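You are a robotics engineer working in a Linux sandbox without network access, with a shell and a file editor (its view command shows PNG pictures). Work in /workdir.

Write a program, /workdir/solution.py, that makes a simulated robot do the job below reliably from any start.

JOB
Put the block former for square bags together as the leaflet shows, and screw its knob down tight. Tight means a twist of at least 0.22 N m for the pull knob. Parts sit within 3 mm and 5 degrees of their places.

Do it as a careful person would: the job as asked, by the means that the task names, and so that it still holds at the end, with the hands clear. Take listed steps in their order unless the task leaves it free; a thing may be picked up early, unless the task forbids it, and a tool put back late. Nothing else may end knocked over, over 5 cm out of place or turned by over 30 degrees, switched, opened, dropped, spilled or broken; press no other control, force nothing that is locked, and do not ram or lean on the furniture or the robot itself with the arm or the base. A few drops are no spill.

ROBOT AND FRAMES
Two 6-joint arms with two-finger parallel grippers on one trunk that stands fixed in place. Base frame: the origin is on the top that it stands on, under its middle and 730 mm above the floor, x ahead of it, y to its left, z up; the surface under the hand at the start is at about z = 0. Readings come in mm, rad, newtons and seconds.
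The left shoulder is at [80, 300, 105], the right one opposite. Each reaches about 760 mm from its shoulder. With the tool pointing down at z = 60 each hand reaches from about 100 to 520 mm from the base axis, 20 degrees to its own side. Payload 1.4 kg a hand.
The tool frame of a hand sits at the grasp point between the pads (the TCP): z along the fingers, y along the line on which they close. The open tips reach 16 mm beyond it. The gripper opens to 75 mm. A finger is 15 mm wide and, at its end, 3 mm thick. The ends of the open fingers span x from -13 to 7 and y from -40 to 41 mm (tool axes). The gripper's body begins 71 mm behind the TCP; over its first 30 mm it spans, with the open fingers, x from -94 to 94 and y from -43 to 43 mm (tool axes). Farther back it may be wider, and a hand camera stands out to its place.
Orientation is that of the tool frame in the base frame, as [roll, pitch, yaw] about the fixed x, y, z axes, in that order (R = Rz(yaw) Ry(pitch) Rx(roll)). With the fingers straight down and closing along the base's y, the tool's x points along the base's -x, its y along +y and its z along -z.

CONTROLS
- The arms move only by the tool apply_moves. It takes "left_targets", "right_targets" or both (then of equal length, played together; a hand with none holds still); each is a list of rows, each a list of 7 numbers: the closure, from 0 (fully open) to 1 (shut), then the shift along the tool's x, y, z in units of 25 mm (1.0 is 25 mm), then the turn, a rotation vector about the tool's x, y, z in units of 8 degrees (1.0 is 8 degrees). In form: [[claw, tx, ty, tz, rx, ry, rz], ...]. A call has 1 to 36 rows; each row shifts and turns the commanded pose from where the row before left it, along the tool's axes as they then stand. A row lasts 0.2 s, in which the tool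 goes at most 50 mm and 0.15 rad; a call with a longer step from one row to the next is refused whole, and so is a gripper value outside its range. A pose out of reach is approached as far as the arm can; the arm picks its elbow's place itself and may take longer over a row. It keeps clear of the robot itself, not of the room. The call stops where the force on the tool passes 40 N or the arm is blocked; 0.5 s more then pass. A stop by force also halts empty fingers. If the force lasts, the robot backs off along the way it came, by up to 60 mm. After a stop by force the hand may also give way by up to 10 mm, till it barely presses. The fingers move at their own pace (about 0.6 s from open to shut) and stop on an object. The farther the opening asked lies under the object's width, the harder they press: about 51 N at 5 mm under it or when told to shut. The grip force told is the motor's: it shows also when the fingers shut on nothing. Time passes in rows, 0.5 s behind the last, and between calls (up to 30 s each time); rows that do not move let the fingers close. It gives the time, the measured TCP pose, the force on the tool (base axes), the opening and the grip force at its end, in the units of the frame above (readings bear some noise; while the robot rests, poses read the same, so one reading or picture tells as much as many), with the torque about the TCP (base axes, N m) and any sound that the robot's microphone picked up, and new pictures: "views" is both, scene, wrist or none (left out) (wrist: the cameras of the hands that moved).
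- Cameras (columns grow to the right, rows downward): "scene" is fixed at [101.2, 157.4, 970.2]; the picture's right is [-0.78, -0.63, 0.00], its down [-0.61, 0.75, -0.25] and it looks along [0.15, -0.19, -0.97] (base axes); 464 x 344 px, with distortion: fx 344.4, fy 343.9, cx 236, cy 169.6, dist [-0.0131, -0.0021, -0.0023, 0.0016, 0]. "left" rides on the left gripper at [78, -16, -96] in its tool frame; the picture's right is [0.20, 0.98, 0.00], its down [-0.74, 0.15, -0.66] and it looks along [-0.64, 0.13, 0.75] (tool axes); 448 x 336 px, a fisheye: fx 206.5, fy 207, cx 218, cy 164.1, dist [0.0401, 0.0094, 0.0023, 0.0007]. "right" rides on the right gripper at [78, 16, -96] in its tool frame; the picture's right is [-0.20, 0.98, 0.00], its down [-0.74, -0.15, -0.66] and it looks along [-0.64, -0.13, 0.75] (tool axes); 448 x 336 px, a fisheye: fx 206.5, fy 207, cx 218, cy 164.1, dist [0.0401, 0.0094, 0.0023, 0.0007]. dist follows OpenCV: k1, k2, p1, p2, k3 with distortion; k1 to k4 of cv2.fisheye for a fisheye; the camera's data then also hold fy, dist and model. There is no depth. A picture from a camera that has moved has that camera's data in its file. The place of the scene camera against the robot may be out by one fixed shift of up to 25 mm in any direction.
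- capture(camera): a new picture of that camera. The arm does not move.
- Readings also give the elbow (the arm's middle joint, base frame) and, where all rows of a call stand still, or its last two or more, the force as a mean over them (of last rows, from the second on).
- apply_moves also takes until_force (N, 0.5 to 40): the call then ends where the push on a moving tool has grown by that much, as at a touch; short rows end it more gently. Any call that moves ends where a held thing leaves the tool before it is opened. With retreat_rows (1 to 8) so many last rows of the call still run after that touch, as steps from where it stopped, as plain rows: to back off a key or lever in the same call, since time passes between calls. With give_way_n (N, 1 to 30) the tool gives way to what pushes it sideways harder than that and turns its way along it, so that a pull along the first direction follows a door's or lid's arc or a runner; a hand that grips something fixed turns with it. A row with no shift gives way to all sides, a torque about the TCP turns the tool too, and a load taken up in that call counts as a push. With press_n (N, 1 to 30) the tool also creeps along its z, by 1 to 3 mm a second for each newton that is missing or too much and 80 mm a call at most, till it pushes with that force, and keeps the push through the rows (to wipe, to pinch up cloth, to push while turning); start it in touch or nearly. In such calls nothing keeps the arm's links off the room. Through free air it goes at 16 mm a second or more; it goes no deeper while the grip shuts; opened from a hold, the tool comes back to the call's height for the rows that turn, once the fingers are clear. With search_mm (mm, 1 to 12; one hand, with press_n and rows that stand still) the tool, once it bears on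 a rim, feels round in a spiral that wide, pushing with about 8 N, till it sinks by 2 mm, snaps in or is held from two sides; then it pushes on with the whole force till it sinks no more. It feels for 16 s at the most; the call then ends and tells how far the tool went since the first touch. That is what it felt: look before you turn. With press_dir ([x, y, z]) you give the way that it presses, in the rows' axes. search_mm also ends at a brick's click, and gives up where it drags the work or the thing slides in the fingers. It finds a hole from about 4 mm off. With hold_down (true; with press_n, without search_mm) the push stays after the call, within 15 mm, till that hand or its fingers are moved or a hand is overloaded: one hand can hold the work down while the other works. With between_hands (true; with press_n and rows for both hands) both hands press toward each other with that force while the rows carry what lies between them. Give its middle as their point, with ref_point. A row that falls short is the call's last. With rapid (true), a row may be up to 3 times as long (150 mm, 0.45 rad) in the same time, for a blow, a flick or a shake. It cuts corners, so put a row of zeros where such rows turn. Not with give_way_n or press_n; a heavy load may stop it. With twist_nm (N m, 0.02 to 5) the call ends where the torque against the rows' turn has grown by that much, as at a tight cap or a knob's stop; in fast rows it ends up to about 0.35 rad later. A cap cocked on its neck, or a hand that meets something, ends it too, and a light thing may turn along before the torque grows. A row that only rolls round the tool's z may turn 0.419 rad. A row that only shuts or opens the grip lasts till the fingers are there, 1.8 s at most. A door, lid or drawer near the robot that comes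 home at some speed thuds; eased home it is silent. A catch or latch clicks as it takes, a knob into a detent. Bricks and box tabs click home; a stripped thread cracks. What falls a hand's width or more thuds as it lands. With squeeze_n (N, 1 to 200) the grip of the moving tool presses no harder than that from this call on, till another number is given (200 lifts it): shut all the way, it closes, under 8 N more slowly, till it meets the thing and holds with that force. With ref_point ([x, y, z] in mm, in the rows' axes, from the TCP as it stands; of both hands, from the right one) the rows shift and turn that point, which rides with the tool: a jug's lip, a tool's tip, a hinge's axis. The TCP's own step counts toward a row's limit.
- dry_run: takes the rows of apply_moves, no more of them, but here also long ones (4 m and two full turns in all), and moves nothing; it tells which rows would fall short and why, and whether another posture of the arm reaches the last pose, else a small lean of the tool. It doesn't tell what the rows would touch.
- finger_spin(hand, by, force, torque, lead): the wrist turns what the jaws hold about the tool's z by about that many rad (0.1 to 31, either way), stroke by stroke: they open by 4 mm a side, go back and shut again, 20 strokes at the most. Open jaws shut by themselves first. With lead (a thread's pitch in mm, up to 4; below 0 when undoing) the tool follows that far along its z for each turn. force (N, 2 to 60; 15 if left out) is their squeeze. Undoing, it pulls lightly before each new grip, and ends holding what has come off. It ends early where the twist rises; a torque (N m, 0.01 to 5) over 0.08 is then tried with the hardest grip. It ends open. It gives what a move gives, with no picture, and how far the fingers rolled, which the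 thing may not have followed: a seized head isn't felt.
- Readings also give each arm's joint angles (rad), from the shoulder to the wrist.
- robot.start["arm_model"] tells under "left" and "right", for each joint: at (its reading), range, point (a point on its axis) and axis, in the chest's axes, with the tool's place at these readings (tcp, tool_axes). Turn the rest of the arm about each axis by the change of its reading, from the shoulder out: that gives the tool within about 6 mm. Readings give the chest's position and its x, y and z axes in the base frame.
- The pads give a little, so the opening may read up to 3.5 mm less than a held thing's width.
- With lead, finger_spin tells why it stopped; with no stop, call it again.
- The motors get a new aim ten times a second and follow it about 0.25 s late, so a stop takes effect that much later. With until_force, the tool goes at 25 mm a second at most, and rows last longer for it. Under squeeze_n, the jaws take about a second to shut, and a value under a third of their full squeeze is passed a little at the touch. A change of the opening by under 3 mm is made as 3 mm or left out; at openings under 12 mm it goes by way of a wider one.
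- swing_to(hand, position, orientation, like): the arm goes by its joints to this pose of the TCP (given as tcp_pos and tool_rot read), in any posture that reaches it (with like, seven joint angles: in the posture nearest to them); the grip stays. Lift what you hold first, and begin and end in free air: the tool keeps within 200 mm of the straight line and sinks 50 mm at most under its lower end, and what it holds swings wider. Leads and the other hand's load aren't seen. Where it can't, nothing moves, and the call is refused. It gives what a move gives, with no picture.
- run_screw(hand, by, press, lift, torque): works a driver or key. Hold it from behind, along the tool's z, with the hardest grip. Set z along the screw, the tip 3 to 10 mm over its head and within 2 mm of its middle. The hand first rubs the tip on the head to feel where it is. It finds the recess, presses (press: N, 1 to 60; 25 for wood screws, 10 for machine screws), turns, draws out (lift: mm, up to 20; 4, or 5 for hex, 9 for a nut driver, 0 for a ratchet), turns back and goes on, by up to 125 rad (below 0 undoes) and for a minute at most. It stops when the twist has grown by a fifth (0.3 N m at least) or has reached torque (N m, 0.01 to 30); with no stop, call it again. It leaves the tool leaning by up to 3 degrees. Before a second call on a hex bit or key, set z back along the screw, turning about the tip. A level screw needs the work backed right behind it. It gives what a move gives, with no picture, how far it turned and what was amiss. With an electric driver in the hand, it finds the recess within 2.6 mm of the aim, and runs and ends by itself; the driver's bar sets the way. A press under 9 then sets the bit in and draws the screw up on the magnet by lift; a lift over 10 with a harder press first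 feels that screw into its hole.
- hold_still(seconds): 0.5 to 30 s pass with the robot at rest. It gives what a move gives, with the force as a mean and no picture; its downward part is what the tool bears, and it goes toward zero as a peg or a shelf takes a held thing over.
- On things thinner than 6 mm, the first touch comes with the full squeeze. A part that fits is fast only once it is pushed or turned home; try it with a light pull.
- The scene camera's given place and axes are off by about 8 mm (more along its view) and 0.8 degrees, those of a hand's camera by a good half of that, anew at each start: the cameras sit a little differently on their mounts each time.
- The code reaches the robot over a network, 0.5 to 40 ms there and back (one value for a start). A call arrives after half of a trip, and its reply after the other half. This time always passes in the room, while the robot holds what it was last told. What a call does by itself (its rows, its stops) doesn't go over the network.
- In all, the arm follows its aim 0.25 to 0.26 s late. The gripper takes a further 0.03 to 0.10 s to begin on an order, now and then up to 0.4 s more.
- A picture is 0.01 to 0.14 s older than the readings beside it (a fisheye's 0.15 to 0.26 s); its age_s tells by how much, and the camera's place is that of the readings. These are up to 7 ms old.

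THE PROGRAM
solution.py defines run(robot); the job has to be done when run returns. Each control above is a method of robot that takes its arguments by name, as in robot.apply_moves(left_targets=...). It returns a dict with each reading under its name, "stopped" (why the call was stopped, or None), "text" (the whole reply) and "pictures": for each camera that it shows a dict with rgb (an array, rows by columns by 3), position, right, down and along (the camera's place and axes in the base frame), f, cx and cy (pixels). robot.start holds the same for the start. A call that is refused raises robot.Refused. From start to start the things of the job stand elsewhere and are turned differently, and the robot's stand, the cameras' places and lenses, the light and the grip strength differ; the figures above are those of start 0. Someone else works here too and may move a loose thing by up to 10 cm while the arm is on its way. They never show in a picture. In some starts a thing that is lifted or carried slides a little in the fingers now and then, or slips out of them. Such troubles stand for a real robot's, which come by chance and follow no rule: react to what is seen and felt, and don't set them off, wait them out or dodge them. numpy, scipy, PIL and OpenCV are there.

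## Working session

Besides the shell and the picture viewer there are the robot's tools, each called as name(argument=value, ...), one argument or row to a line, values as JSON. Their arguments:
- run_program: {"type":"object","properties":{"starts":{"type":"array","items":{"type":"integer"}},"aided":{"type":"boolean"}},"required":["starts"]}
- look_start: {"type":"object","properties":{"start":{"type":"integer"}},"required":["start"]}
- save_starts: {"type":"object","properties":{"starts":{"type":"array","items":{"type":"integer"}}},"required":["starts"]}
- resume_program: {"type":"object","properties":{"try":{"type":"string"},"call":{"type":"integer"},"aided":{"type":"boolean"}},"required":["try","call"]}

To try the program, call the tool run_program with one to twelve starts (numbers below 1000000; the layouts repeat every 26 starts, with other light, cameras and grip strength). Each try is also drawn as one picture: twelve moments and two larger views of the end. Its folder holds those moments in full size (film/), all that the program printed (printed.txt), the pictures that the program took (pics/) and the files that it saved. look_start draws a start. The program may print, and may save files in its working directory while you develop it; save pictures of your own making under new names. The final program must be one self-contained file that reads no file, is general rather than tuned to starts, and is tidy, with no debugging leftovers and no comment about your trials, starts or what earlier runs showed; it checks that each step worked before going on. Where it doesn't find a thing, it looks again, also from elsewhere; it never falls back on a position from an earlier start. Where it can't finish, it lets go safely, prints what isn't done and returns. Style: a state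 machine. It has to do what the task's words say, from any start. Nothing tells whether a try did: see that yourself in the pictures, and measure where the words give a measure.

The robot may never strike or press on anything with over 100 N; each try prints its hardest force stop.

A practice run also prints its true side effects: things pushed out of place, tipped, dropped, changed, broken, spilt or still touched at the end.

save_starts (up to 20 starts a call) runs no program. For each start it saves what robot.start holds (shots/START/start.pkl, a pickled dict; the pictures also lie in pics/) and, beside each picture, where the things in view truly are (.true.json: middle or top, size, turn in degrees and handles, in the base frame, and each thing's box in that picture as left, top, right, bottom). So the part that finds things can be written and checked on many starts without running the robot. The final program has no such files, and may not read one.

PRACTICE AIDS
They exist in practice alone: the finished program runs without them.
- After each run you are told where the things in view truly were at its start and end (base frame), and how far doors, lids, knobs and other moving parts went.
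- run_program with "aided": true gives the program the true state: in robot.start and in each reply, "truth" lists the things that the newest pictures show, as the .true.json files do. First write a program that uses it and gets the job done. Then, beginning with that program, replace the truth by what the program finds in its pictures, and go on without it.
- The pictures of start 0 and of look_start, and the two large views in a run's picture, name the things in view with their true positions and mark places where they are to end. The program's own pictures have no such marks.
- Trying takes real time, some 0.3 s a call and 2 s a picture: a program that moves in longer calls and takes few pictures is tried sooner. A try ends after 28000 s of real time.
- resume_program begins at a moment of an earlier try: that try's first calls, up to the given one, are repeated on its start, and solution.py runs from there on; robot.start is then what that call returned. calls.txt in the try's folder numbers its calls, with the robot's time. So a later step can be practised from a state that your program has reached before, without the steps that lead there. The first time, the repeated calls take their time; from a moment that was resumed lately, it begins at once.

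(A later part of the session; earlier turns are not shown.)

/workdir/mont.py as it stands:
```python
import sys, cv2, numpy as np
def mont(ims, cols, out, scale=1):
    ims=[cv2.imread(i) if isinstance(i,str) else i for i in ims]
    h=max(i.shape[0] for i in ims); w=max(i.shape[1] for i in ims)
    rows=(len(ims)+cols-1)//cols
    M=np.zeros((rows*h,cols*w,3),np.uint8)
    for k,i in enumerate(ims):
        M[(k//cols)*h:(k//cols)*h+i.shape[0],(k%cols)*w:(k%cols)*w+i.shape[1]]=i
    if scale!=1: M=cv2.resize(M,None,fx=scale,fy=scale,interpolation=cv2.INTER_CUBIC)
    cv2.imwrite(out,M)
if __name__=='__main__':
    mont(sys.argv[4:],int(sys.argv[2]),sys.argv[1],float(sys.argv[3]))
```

run_program(
  starts=[312,313,314,315,316,317,318,319,320,321,323,324],
)

```text
start 312: the program ran to its end; ended at 924 s after 510 calls; force stops 0; side effects: none; picture: runs/065_start312/film.png
truly, at the start (base frame, mm): former sole middle [186.0, -58.0, 63.0], turned -83.0 degrees; core block middle [280.0, -177.0, 50.0], turned 150.0 degrees; filler block middle [274.0, 230.0, 50.0], turned 112.0 degrees; gusset block middle [350.0, 202.0, 50.0], turned -175.0 degrees; filler block middle [291.0, -5.0, 50.0], turned 29.0 degrees; gusset block middle [366.0, -283.0, 50.0], turned -76.0 degrees; cover plate middle [475.0, -171.0, 6.0], turned -176.0 degrees; pull knob middle [493.0, 184.0, 18.0], turned 100.0 degrees; banded white bag stack middle [660.0, 510.0, 19.0], turned 2.0 degrees; leaflet middle [661.0, -37.0, 133.0], turned -89.0 degrees
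truly, at the end (base frame, mm): former sole middle [174.0, 30.0, 63.0], turned -97.0 degrees; core block middle [175.0, 31.0, 56.0], turned -97.0 degrees; filler block middle [179.0, 66.0, 56.0], turned 83.0 degrees; gusset block middle [181.0, 87.0, 56.0], turned 83.0 degrees; filler block middle [171.0, -4.0, 56.0], turned -98.0 degrees; gusset block middle [168.0, -25.0, 56.0], turned -98.0 degrees; cover plate middle [175.0, 31.0, 112.0], turned -97.0 degrees; pull knob middle [174.0, 30.0, 135.0], turned -53.0 degrees
the left hand takes the sole to its seat
the right hand takes the core to its seat
the left hand takes the filler to its seat
the left hand takes the filler to its seat
the left hand takes the gusset to its seat
the right hand takes the gusset to its seat
the right hand takes the cover to its seat
the left hand takes the knob to its seat
The former is put together, and its knob is tight with 0.54 N m.

start 313: the program ran to its end; ended at 937 s after 531 calls; force stops 0; side effects: none; picture: runs/065_start313/film.png
truly, at the start (base frame, mm): former sole middle [173.0, 105.0, 63.0], turned 174.0 degrees; core block middle [401.0, 120.0, 50.0], turned 24.0 degrees; filler block middle [403.0, 223.0, 50.0], turned 172.0 degrees; gusset block middle [279.0, -47.0, 50.0], turned 28.0 degrees; filler block middle [319.0, -398.0, 50.0], turned 147.0 degrees; gusset block middle [477.0, -175.0, 50.0], turned -38.0 degrees; cover plate middle [140.0, -147.0, 6.0], turned 70.0 degrees; pull knob middle [174.0, 189.0, 18.0], turned 37.0 degrees; banded white bag stack middle [660.0, 510.0, 19.0], turned 2.0 degrees; leaflet middle [649.0, -30.0, 133.0], turned -91.0 degrees
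truly, at the end (base frame, mm): former sole middle [148.0, 52.0, 63.0], turned 87.0 degrees; core block middle [148.0, 52.0, 56.0], turned -94.0 degrees; filler block middle [150.0, 87.0, 56.0], turned 86.0 degrees; gusset block middle [143.0, -4.0, 56.0], turned -94.0 degrees; filler block middle [145.0, 17.0, 56.0], turned -94.0 degrees; gusset block middle [152.0, 108.0, 56.0], turned 86.0 degrees; cover plate middle [148.0, 52.0, 112.0], turned -94.0 degrees; pull knob middle [148.0, 52.0, 135.0], turned -117.0 degrees
the left hand takes the sole to its seat
the left hand takes the core to its seat
the left hand takes the filler to its seat
the right hand takes the filler to its seat
the right hand takes the gusset to its seat
the left hand takes the gusset to its seat
the left hand takes the cover to a free spot
the left hand takes the cover to its seat
the left hand takes the knob to its seat
The former is put together, and its knob is tight with 0.43 N m.

start 314: the program ran to its end; ended at 878 s after 502 calls; force stops 0; side effects: none; picture: runs/065_start314/film.png
truly, at the start (base frame, mm): former sole middle [191.0, 156.0, 63.0], turned -27.0 degrees; core block middle [384.0, 253.0, 50.0], turned 25.0 degrees; filler block middle [411.0, 116.0, 50.0], turned 104.0 degrees; gusset block middle [247.0, 298.0, 50.0], turned -151.0 degrees; filler block middle [228.0, -114.0, 50.0], turned -30.0 degrees; gusset block middle [260.0, -285.0, 50.0], turned -116.0 degrees; cover plate middle [359.0, -178.0, 6.0], turned 63.0 degrees; pull knob middle [473.0, 289.0, 18.0], turned 164.0 degrees; leaflet middle [650.0, 63.0, 133.0], turned -84.0 degrees; banded white bag stack middle [660.0, 610.0, 19.0], turned 2.0 degrees
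truly, at the end (base frame, mm): former sole middle [291.0, 47.0, 63.0], turned -79.0 degrees; core block middle [290.0, 47.0, 56.0], turned -79.0 degrees; filler block middle [283.0, 81.0, 56.0], turned 102.0 degrees; gusset block middle [278.0, 101.0, 56.0], turned 102.0 degrees; filler block middle [297.0, 12.0, 56.0], turned -79.0 degrees; gusset block middle [300.0, -9.0, 56.0], turned -79.0 degrees; cover plate middle [291.0, 47.0, 112.0], turned 101.0 degrees; pull knob middle [291.0, 47.0, 135.0], turned 28.0 degrees
the left hand takes the sole to its seat
the left hand takes the core to its seat
the left hand takes the filler to its seat
the left hand takes the filler to its seat
the right hand takes the gusset to its seat
the left hand takes the gusset to its seat
the right hand takes the cover to its seat
the left hand takes the knob to its seat
The former is put together, and its knob is tight with 0.45 N m.

start 315: the program ran to its end; ended at 1195 s after 671 calls; force stops 0; side effects: none; picture: runs/065_start315/film.png
truly, at the start (base frame, mm): former sole middle [254.0, 3.0, 63.0], turned -18.0 degrees; core block middle [398.0, -4.0, 50.0], turned -68.0 degrees; filler block middle [342.0, 177.0, 50.0], turned -178.0 degrees; filler block middle [465.0, -77.0, 50.0], turned -86.0 degrees; gusset block middle [118.0, -27.0, 50.0], turned 120.0 degrees; cover plate middle [357.0, -166.0, 6.0], turned 167.0 degrees; pull knob middle [363.0, 88.0, 18.0], turned 10.0 degrees; leaflet middle [637.0, 156.0, 133.0], turned -94.0 degrees; banded white bag stack middle [660.0, 610.0, 19.0], turned 2.0 degrees
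truly, at the end (base frame, mm): former sole middle [254.0, 4.0, 63.0], turned -77.0 degrees; core block middle [254.0, 5.0, 56.0], turned -77.0 degrees; filler block middle [246.0, 39.0, 56.0], turned 102.0 degrees; gusset block middle [242.0, 61.0, 56.0], turned 102.0 degrees; filler block middle [262.0, -30.0, 56.0], turned -77.0 degrees; gusset block middle [267.0, -50.0, 56.0], turned -77.0 degrees; cover plate middle [255.0, 5.0, 112.0], turned -77.0 degrees; pull knob middle [254.0, 4.0, 135.0], turned 29.0 degrees
the left hand takes the sole to its seat
the left hand takes the core to its seat
the left hand takes the filler to its seat
the right hand takes the filler to its seat
the right hand takes the gusset to its seat
the right hand takes the gusset to a free spot
the left hand takes the gusset to its seat
the right hand takes the cover to its seat
the left hand takes the knob to its seat
The former is put together, and its knob is tight with 0.52 N m.

start 316: the program ran to its end; ended at 1057 s after 601 calls; force stops 0; side effects: none; picture: runs/065_start316/film.png
truly, at the start (base frame, mm): former sole middle [307.0, -340.0, 63.0], turned -62.0 degrees; core block middle [557.0, -250.0, 50.0], turned 105.0 degrees; filler block middle [308.0, -59.0, 50.0], turned -49.0 degrees; gusset block middle [279.0, 73.0, 50.0], turned -15.0 degrees; filler block middle [568.0, -370.0, 50.0], turned -119.0 degrees; gusset block middle [371.0, -480.0, 50.0], turned -103.0 degrees; cover plate middle [344.0, -180.0, 6.0], turned -34.0 degrees; pull knob middle [175.0, -6.0, 18.0], turned -175.0 degrees; banded white bag stack middle [247.0, 474.0, 19.0], turned 47.0 degrees; leaflet middle [617.0, 82.0, 133.0], turned -43.0 degrees
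truly, at the end (base frame, mm): former sole middle [174.0, -24.0, 63.0], turned 90.0 degrees; core block middle [174.0, -24.0, 56.0], turned -90.0 degrees; filler block middle [174.0, 11.0, 56.0], turned 90.0 degrees; gusset block middle [174.0, -80.0, 56.0], turned -90.0 degrees; filler block middle [174.0, -59.0, 56.0], turned -90.0 degrees; gusset block middle [174.0, 33.0, 56.0], turned 90.0 degrees; cover plate middle [174.0, -24.0, 112.0], turned 90.0 degrees; pull knob middle [174.0, -24.0, 135.0], turned 125.0 degrees; banded white bag stack middle [247.0, 474.0, 19.0], turned 47.0 degrees
the right hand takes the knob to a free spot
the right hand takes the sole to its seat
the right hand takes the core to a free spot
the right hand takes the core to its seat
the right hand takes the filler to its seat
the right hand takes the filler to its seat
the left hand takes the gusset to its seat
the right hand takes the gusset to its seat
the right hand takes the cover to its seat
the right hand takes the knob to its seat
The former is put together, and its knob is tight with 0.43 N m.

start 317: the program ran to its end; ended at 900 s after 513 calls; force stops 0; side effects: none; picture: runs/065_start317/film.png
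truly, at the start (base frame, mm): former sole middle [394.0, 232.0, 63.0], turned 166.0 degrees; core block middle [512.0, 483.0, 50.0], turned -18.0 degrees; filler block middle [397.0, 457.0, 50.0], turned -154.0 degrees; gusset block middle [309.0, 93.0, 50.0], turned -106.0 degrees; filler block middle [13.0, 136.0, 50.0], turned -71.0 degrees; gusset block middle [215.0, 1.0, 50.0], turned 39.0 degrees; cover plate middle [190.0, 214.0, 6.0], turned 16.0 degrees; pull knob middle [535.0, 240.0, 18.0], turned -104.0 degrees; leaflet middle [538.0, -15.0, 133.0], turned -141.0 degrees
truly, at the end (base frame, mm): former sole middle [184.0, 12.0, 63.0], turned 88.0 degrees; core block middle [183.0, 12.0, 56.0], turned -93.0 degrees; filler block middle [185.0, 47.0, 56.0], turned 87.0 degrees; gusset block middle [180.0, -44.0, 56.0], turned -93.0 degrees; filler block middle [181.0, -23.0, 56.0], turned -93.0 degrees; gusset block middle [186.0, 68.0, 56.0], turned 87.0 degrees; cover plate middle [184.0, 12.0, 112.0], turned -92.0 degrees; pull knob middle [184.0, 12.0, 135.0], turned 50.0 degrees
the right hand takes the gusset to a free spot
the left hand takes the sole to its seat
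the left hand takes the core to its seat
the left hand takes the filler to its seat
the left hand takes the filler to its seat
the right hand takes the gusset to its seat
the right hand takes the gusset to its seat
the left hand takes the cover to its seat
the left hand takes the knob to its seat
The former is put together, and its knob is tight with 0.43 N m.

start 318: the program ran to its end; ended at 971 s after 538 calls; force stops 0; side effects: none; picture: runs/065_start318/film.png
truly, at the start (base frame, mm): former sole middle [276.0, 100.0, 63.0], turned -83.0 degrees; core block middle [219.0, 271.0, 50.0], turned 22.0 degrees; filler block middle [478.0, 319.0, 50.0], turned -157.0 degrees; gusset block middle [380.0, 10.0, 50.0], turned 9.0 degrees; filler block middle [291.0, -207.0, 50.0], turned -86.0 degrees; gusset block middle [361.0, -324.0, 50.0], turned -7.0 degrees; cover plate middle [180.0, -85.0, 6.0], turned -131.0 degrees; pull knob middle [204.0, 92.0, 18.0], turned -8.0 degrees; banded white bag stack middle [660.0, 510.0, 19.0], turned 2.0 degrees; leaflet middle [653.0, -20.0, 133.0], turned -89.0 degrees
truly, at the end (base frame, mm): former sole middle [218.0, -51.0, 63.0], turned -80.0 degrees; core block middle [218.0, -51.0, 56.0], turned -81.0 degrees; filler block middle [213.0, -17.0, 56.0], turned 99.0 degrees; gusset block middle [227.0, -107.0, 56.0], turned -81.0 degrees; filler block middle [223.0, -86.0, 56.0], turned -81.0 degrees; gusset block middle [210.0, 4.0, 56.0], turned 99.0 degrees; cover plate middle [218.0, -51.0, 112.0], turned -80.0 degrees; pull knob middle [218.0, -51.0, 135.0], turned -88.0 degrees
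the right hand takes the cover to a free spot
the left hand takes the sole to its seat
the left hand takes the core to its seat
the left hand takes the filler to its seat
the right hand takes the filler to its seat
the right hand takes the gusset to its seat
the left hand takes the gusset to its seat
the right hand takes the cover to its seat
the right hand takes the knob to its seat
The former is put together, and its knob is tight with 0.47 N m.

start 319: the program ran to its end; ended at 978 s after 554 calls; force stops 0; side effects: none; picture: runs/065_start319/film.png
truly, at the start (base frame, mm): former sole middle [468.0, -24.0, 63.0], turned -80.0 degrees; core block middle [208.0, 310.0, 50.0], turned 36.0 degrees; filler block middle [278.0, 200.0, 50.0], turned -82.0 degrees; gusset block middle [331.0, -170.0, 50.0], turned 162.0 degrees; filler block middle [297.0, -75.0, 50.0], turned 6.0 degrees; gusset block middle [167.0, -16.0, 50.0], turned 28.0 degrees; cover plate middle [236.0, -224.0, 6.0], turned 64.0 degrees; pull knob middle [350.0, 60.0, 18.0], turned 111.0 degrees; banded white bag stack middle [660.0, 510.0, 19.0], turned 2.0 degrees; leaflet middle [636.0, -9.0, 133.0], turned -88.0 degrees
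truly, at the end (base frame, mm): former sole middle [228.0, 74.0, 63.0], turned -65.0 degrees; core block middle [227.0, 74.0, 56.0], turned -66.0 degrees; filler block middle [212.0, 106.0, 56.0], turned 114.0 degrees; gusset block middle [250.0, 23.0, 56.0], turned -66.0 degrees; filler block middle [242.0, 42.0, 56.0], turned -66.0 degrees; gusset block middle [203.0, 125.0, 56.0], turned 114.0 degrees; cover plate middle [228.0, 74.0, 112.0], turned 115.0 degrees; pull knob middle [228.0, 74.0, 135.0], turned 66.0 degrees
the right hand takes the sole to its seat
the left hand takes the core to its seat
the left hand takes the filler to its seat
the left hand takes the filler to a free spot
the left hand takes the filler to its seat
the left hand takes the gusset to its seat
the right hand takes the gusset to its seat
the right hand takes the cover to its seat
the left hand takes the knob to its seat
The former is put together, and its knob is tight with 0.46 N m.

start 320: the program ran to its end; ended at 1005 s after 565 calls; force stops 0; side effects: none; picture: runs/065_start320/film.png
truly, at the start (base frame, mm): former sole middle [311.0, 169.0, 63.0], turned 148.0 degrees; core block middle [74.0, 123.0, 50.0], turned -160.0 degrees; filler block middle [405.0, -31.0, 50.0], turned -62.0 degrees; gusset block middle [414.0, 219.0, 50.0], turned -179.0 degrees; filler block middle [266.0, -17.0, 50.0], turned -141.0 degrees; gusset block middle [224.0, -322.0, 50.0], turned 55.0 degrees; cover plate middle [228.0, -205.0, 6.0], turned 19.0 degrees; pull knob middle [478.0, 91.0, 18.0], turned 22.0 degrees; banded white bag stack middle [660.0, 510.0, 19.0], turned 2.0 degrees; leaflet middle [646.0, -29.0, 133.0], turned -91.0 degrees
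truly, at the end (base frame, mm): former sole middle [171.0, -12.0, 63.0], turned 89.0 degrees; core block middle [172.0, -12.0, 56.0], turned -92.0 degrees; filler block middle [171.0, -47.0, 56.0], turned -92.0 degrees; gusset block middle [173.0, 45.0, 56.0], turned 88.0 degrees; filler block middle [172.0, 24.0, 56.0], turned 88.0 degrees; gusset block middle [171.0, -68.0, 56.0], turned -92.0 degrees; cover plate middle [172.0, -12.0, 112.0], turned 89.0 degrees; pull knob middle [171.0, -12.0, 135.0], turned -164.0 degrees
the left hand takes the sole to its seat
the left hand takes the core to its seat
the left hand takes the filler to its seat
the left hand takes the filler to its seat
the left hand takes the gusset to its seat
the right hand takes the gusset to a free spot
the right hand takes the gusset to its seat
the right hand takes the cover to its seat
the left hand takes the knob to its seat
The former is put together, and its knob is tight with 0.48 N m.

start 321: the program ran to its end; ended at 937 s after 529 calls; force stops 0; side effects: none; picture: runs/065_start321/film.png
truly, at the start (base frame, mm): former sole middle [225.0, -62.0, 63.0], turned -135.0 degrees; core block middle [484.0, -51.0, 50.0], turned 151.0 degrees; filler block middle [467.0, 209.0, 50.0], turned 36.0 degrees; gusset block middle [170.0, -210.0, 50.0], turned 179.0 degrees; filler block middle [276.0, -182.0, 50.0], turned -83.0 degrees; gusset block middle [321.0, -369.0, 50.0], turned 93.0 degrees; cover plate middle [391.0, -184.0, 6.0], turned -55.0 degrees; pull knob middle [381.0, 38.0, 18.0], turned 141.0 degrees; leaflet middle [652.0, -202.0, 133.0], turned -95.0 degrees; banded white bag stack middle [660.0, 410.0, 19.0], turned 2.0 degrees
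truly, at the end (base frame, mm): former sole middle [196.0, 3.0, 63.0], turned -109.0 degrees; core block middle [196.0, 4.0, 56.0], turned 71.0 degrees; filler block middle [207.0, 37.0, 56.0], turned 71.0 degrees; gusset block middle [176.0, -50.0, 56.0], turned -110.0 degrees; filler block middle [183.0, -29.0, 56.0], turned -109.0 degrees; gusset block middle [214.0, 58.0, 56.0], turned 72.0 degrees; cover plate middle [196.0, 3.0, 112.0], turned 71.0 degrees; pull knob middle [196.0, 3.0, 135.0], turned 106.0 degrees
the left hand takes the sole to its seat
the left hand takes the core to its seat
the right hand takes the filler to its seat
the left hand takes the filler to a free spot
the left hand takes the filler to its seat
the right hand takes the gusset to its seat
the right hand takes the gusset to its seat
the right hand takes the cover to its seat
the right hand takes the knob to its seat
The former is put together, and its knob is tight with 0.45 N m.

start 323: the program ran to its end; ended at 1267 s after 719 calls; force stops 0; side effects: none; picture: runs/065_start323/film.png
truly, at the start (base frame, mm): former sole middle [309.0, 120.0, 63.0], turned 24.0 degrees; core block middle [259.0, 245.0, 50.0], turned -177.0 degrees; filler block middle [350.0, 259.0, 50.0], turned -50.0 degrees; gusset block middle [430.0, 12.0, 50.0], turned -45.0 degrees; filler block middle [523.0, -271.0, 50.0], turned -45.0 degrees; gusset block middle [336.0, 19.0, 50.0], turned 10.0 degrees; cover plate middle [146.0, -135.0, 6.0], turned 164.0 degrees; pull knob middle [160.0, 315.0, 18.0], turned 104.0 degrees; leaflet middle [625.0, 25.0, 133.0], turned -88.0 degrees; banded white bag stack middle [660.0, 610.0, 19.0], turned 2.0 degrees
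truly, at the end (base frame, mm): former sole middle [214.0, 18.0, 63.0], turned -94.0 degrees; core block middle [215.0, 18.0, 56.0], turned 86.0 degrees; filler block middle [213.0, -18.0, 56.0], turned -94.0 degrees; gusset block middle [211.0, -39.0, 56.0], turned -94.0 degrees; filler block middle [217.0, 53.0, 56.0], turned 86.0 degrees; gusset block middle [218.0, 74.0, 56.0], turned 86.0 degrees; cover plate middle [214.0, 18.0, 112.0], turned -95.0 degrees; pull knob middle [214.0, 18.0, 135.0], turned 43.0 degrees
the left hand takes the sole to its seat
the left hand takes the core to its seat
the left hand takes the filler to its seat
the right hand takes the filler to its seat
the left hand takes the gusset to its seat
the left hand takes the gusset to a free spot
the left hand takes the gusset to its seat
the right hand takes the cover to its seat
grasp: the right arm stopped: stopped in row 5 (right hand): the held thing left the tool; the commanded pose is now the measured one
the cover has slipped out of the hand
the left hand takes the cover to its seat
bring: the left arm stopped: stopped in row 5 (left hand): the held thing left the tool; the commanded pose is now the measured one
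the cover has slipped out of the hand
the right hand takes the cover to its seat
the left hand takes the knob to a free spot
the left hand takes the knob to its seat
The former is put together, and its knob is tight with 0.45 N m.

start 324: the program ran to its end; ended at 1024 s after 583 calls; force stops 0; side effects: none; picture: runs/065_start324/film.png
truly, at the start (base frame, mm): former sole middle [332.0, 498.0, 63.0], turned 119.0 degrees; core block middle [338.0, 153.0, 50.0], turned 17.0 degrees; filler block middle [538.0, 319.0, 50.0], turned 16.0 degrees; gusset block middle [373.0, 239.0, 50.0], turned -52.0 degrees; filler block middle [254.0, 48.0, 50.0], turned -129.0 degrees; gusset block middle [428.0, 116.0, 50.0], turned -172.0 degrees; cover plate middle [232.0, 304.0, 6.0], turned 110.0 degrees; pull knob middle [421.0, 307.0, 18.0], turned 83.0 degrees; leaflet middle [609.0, 39.0, 133.0], turned -131.0 degrees
truly, at the end (base frame, mm): former sole middle [156.0, -48.0, 63.0], turned -92.0 degrees; gusset block middle [157.0, 7.0, 56.0], turned 89.0 degrees; cover plate middle [156.0, -49.0, 112.0], turned 89.0 degrees; pull knob middle [156.0, -48.0, 135.0], turned -132.0 degrees
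the left hand takes the sole to its seat
the left hand takes the core to its seat
the left hand takes the filler to its seat
the left hand takes the filler to a free spot
the right hand takes the filler to its seat
the left hand takes the gusset to its seat
the left hand takes the gusset to its seat
the left hand takes the cover to its seat
the left hand takes the knob to its seat
The former is put together, and its knob is tight with 0.47 N m.
```

View /workdir/runs/065_start324/film.png

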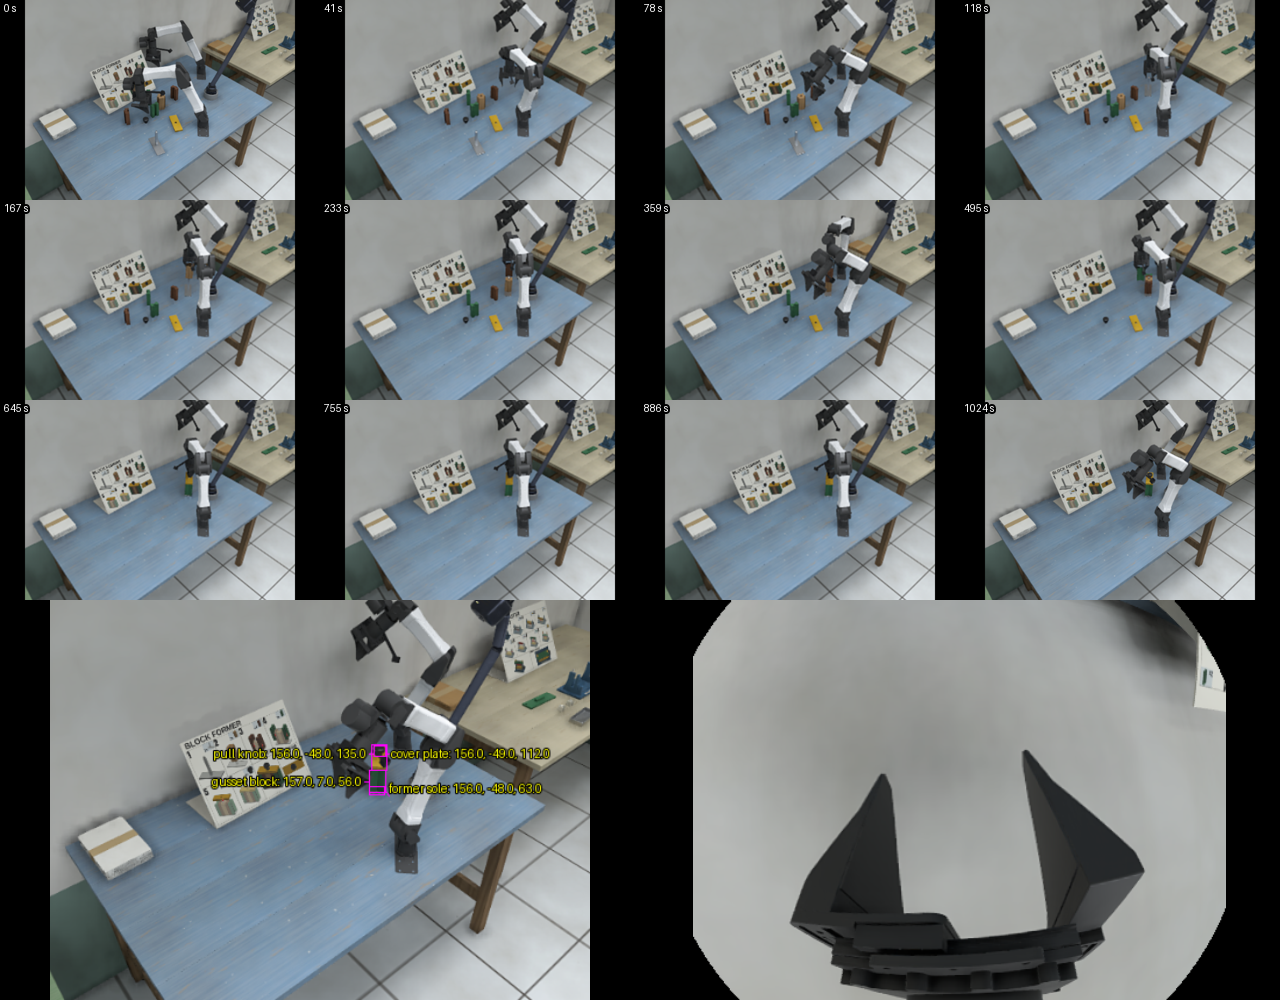

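View /workdir/runs/065_start323/film.png

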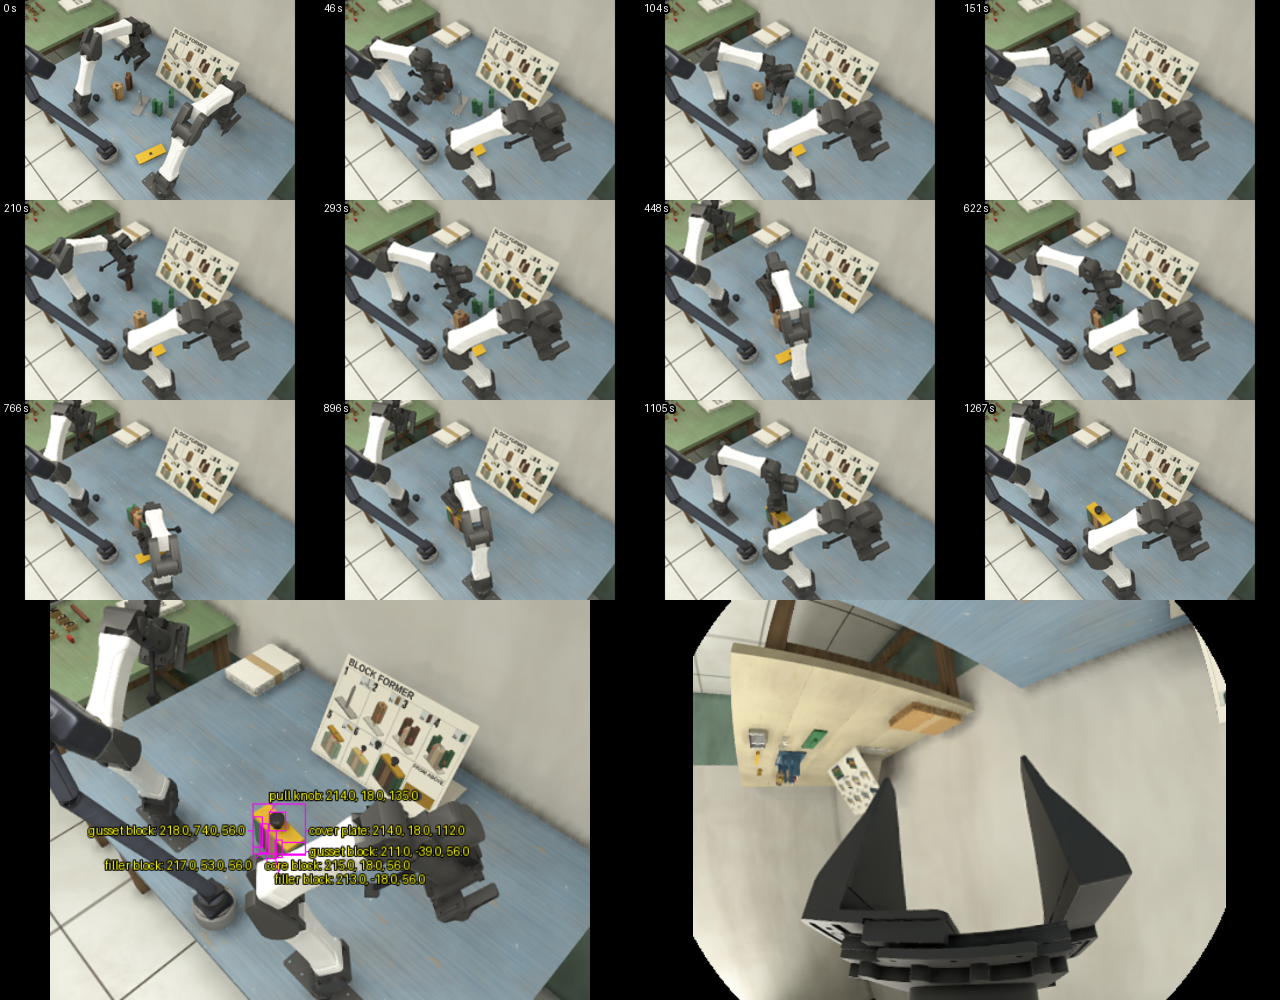

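```bash
cd /workdir; ls runs/065_start324 runs/065_start324/film; ls runs/065_start324/pics | tail -5
```

```text
runs/065_start324:
calls.txt
film
film.png
pics
printed.txt
solution.py

runs/065_start324/film:
00_0s.png
01_41s.png
02_78s.png
03_118s.png
04_167s.png
05_233s.png
06_359s.png
07_495s.png
08_645s.png
09_755s.png
10_886s.png
11_1024s.png
617_left.png
626_left.json
626_left.png
639_left.json
639_left.png
```

```bash
cd /workdir; ls runs/065_start324/pics/*.png | tail -42 | xargs -n1 basename | tr '\n' ' '; python3 mont.py tmp/m324.png 4 0.7 $(ls runs/065_start324/pics/*.png | tail -42 | head -24 | awk 'NR%2==1')
```

```text
354_left.png 361_left.png 363_left.png 377_left.png 381_left.png 383_left.png 385_left.png 388_left.png 393_left.png 401_left.png 403_left.png 405_left.png 413_left.png 420_left.png 424_left.png 427_left.png 431_left.png 440_left.png 442_left.png 444_left.png 450_left.png 463_left.png 471_left.png 480_left.png 488_left.png 497_left.png 505_left.png 514_left.png 522_left.png 531_left.png 540_left.png 549_left.png 558_left.png 566_left.png 575_left.png 583_left.png 591_left.png 600_left.png 608_left.png 617_left.png 626_left.png 639_left.png 
```

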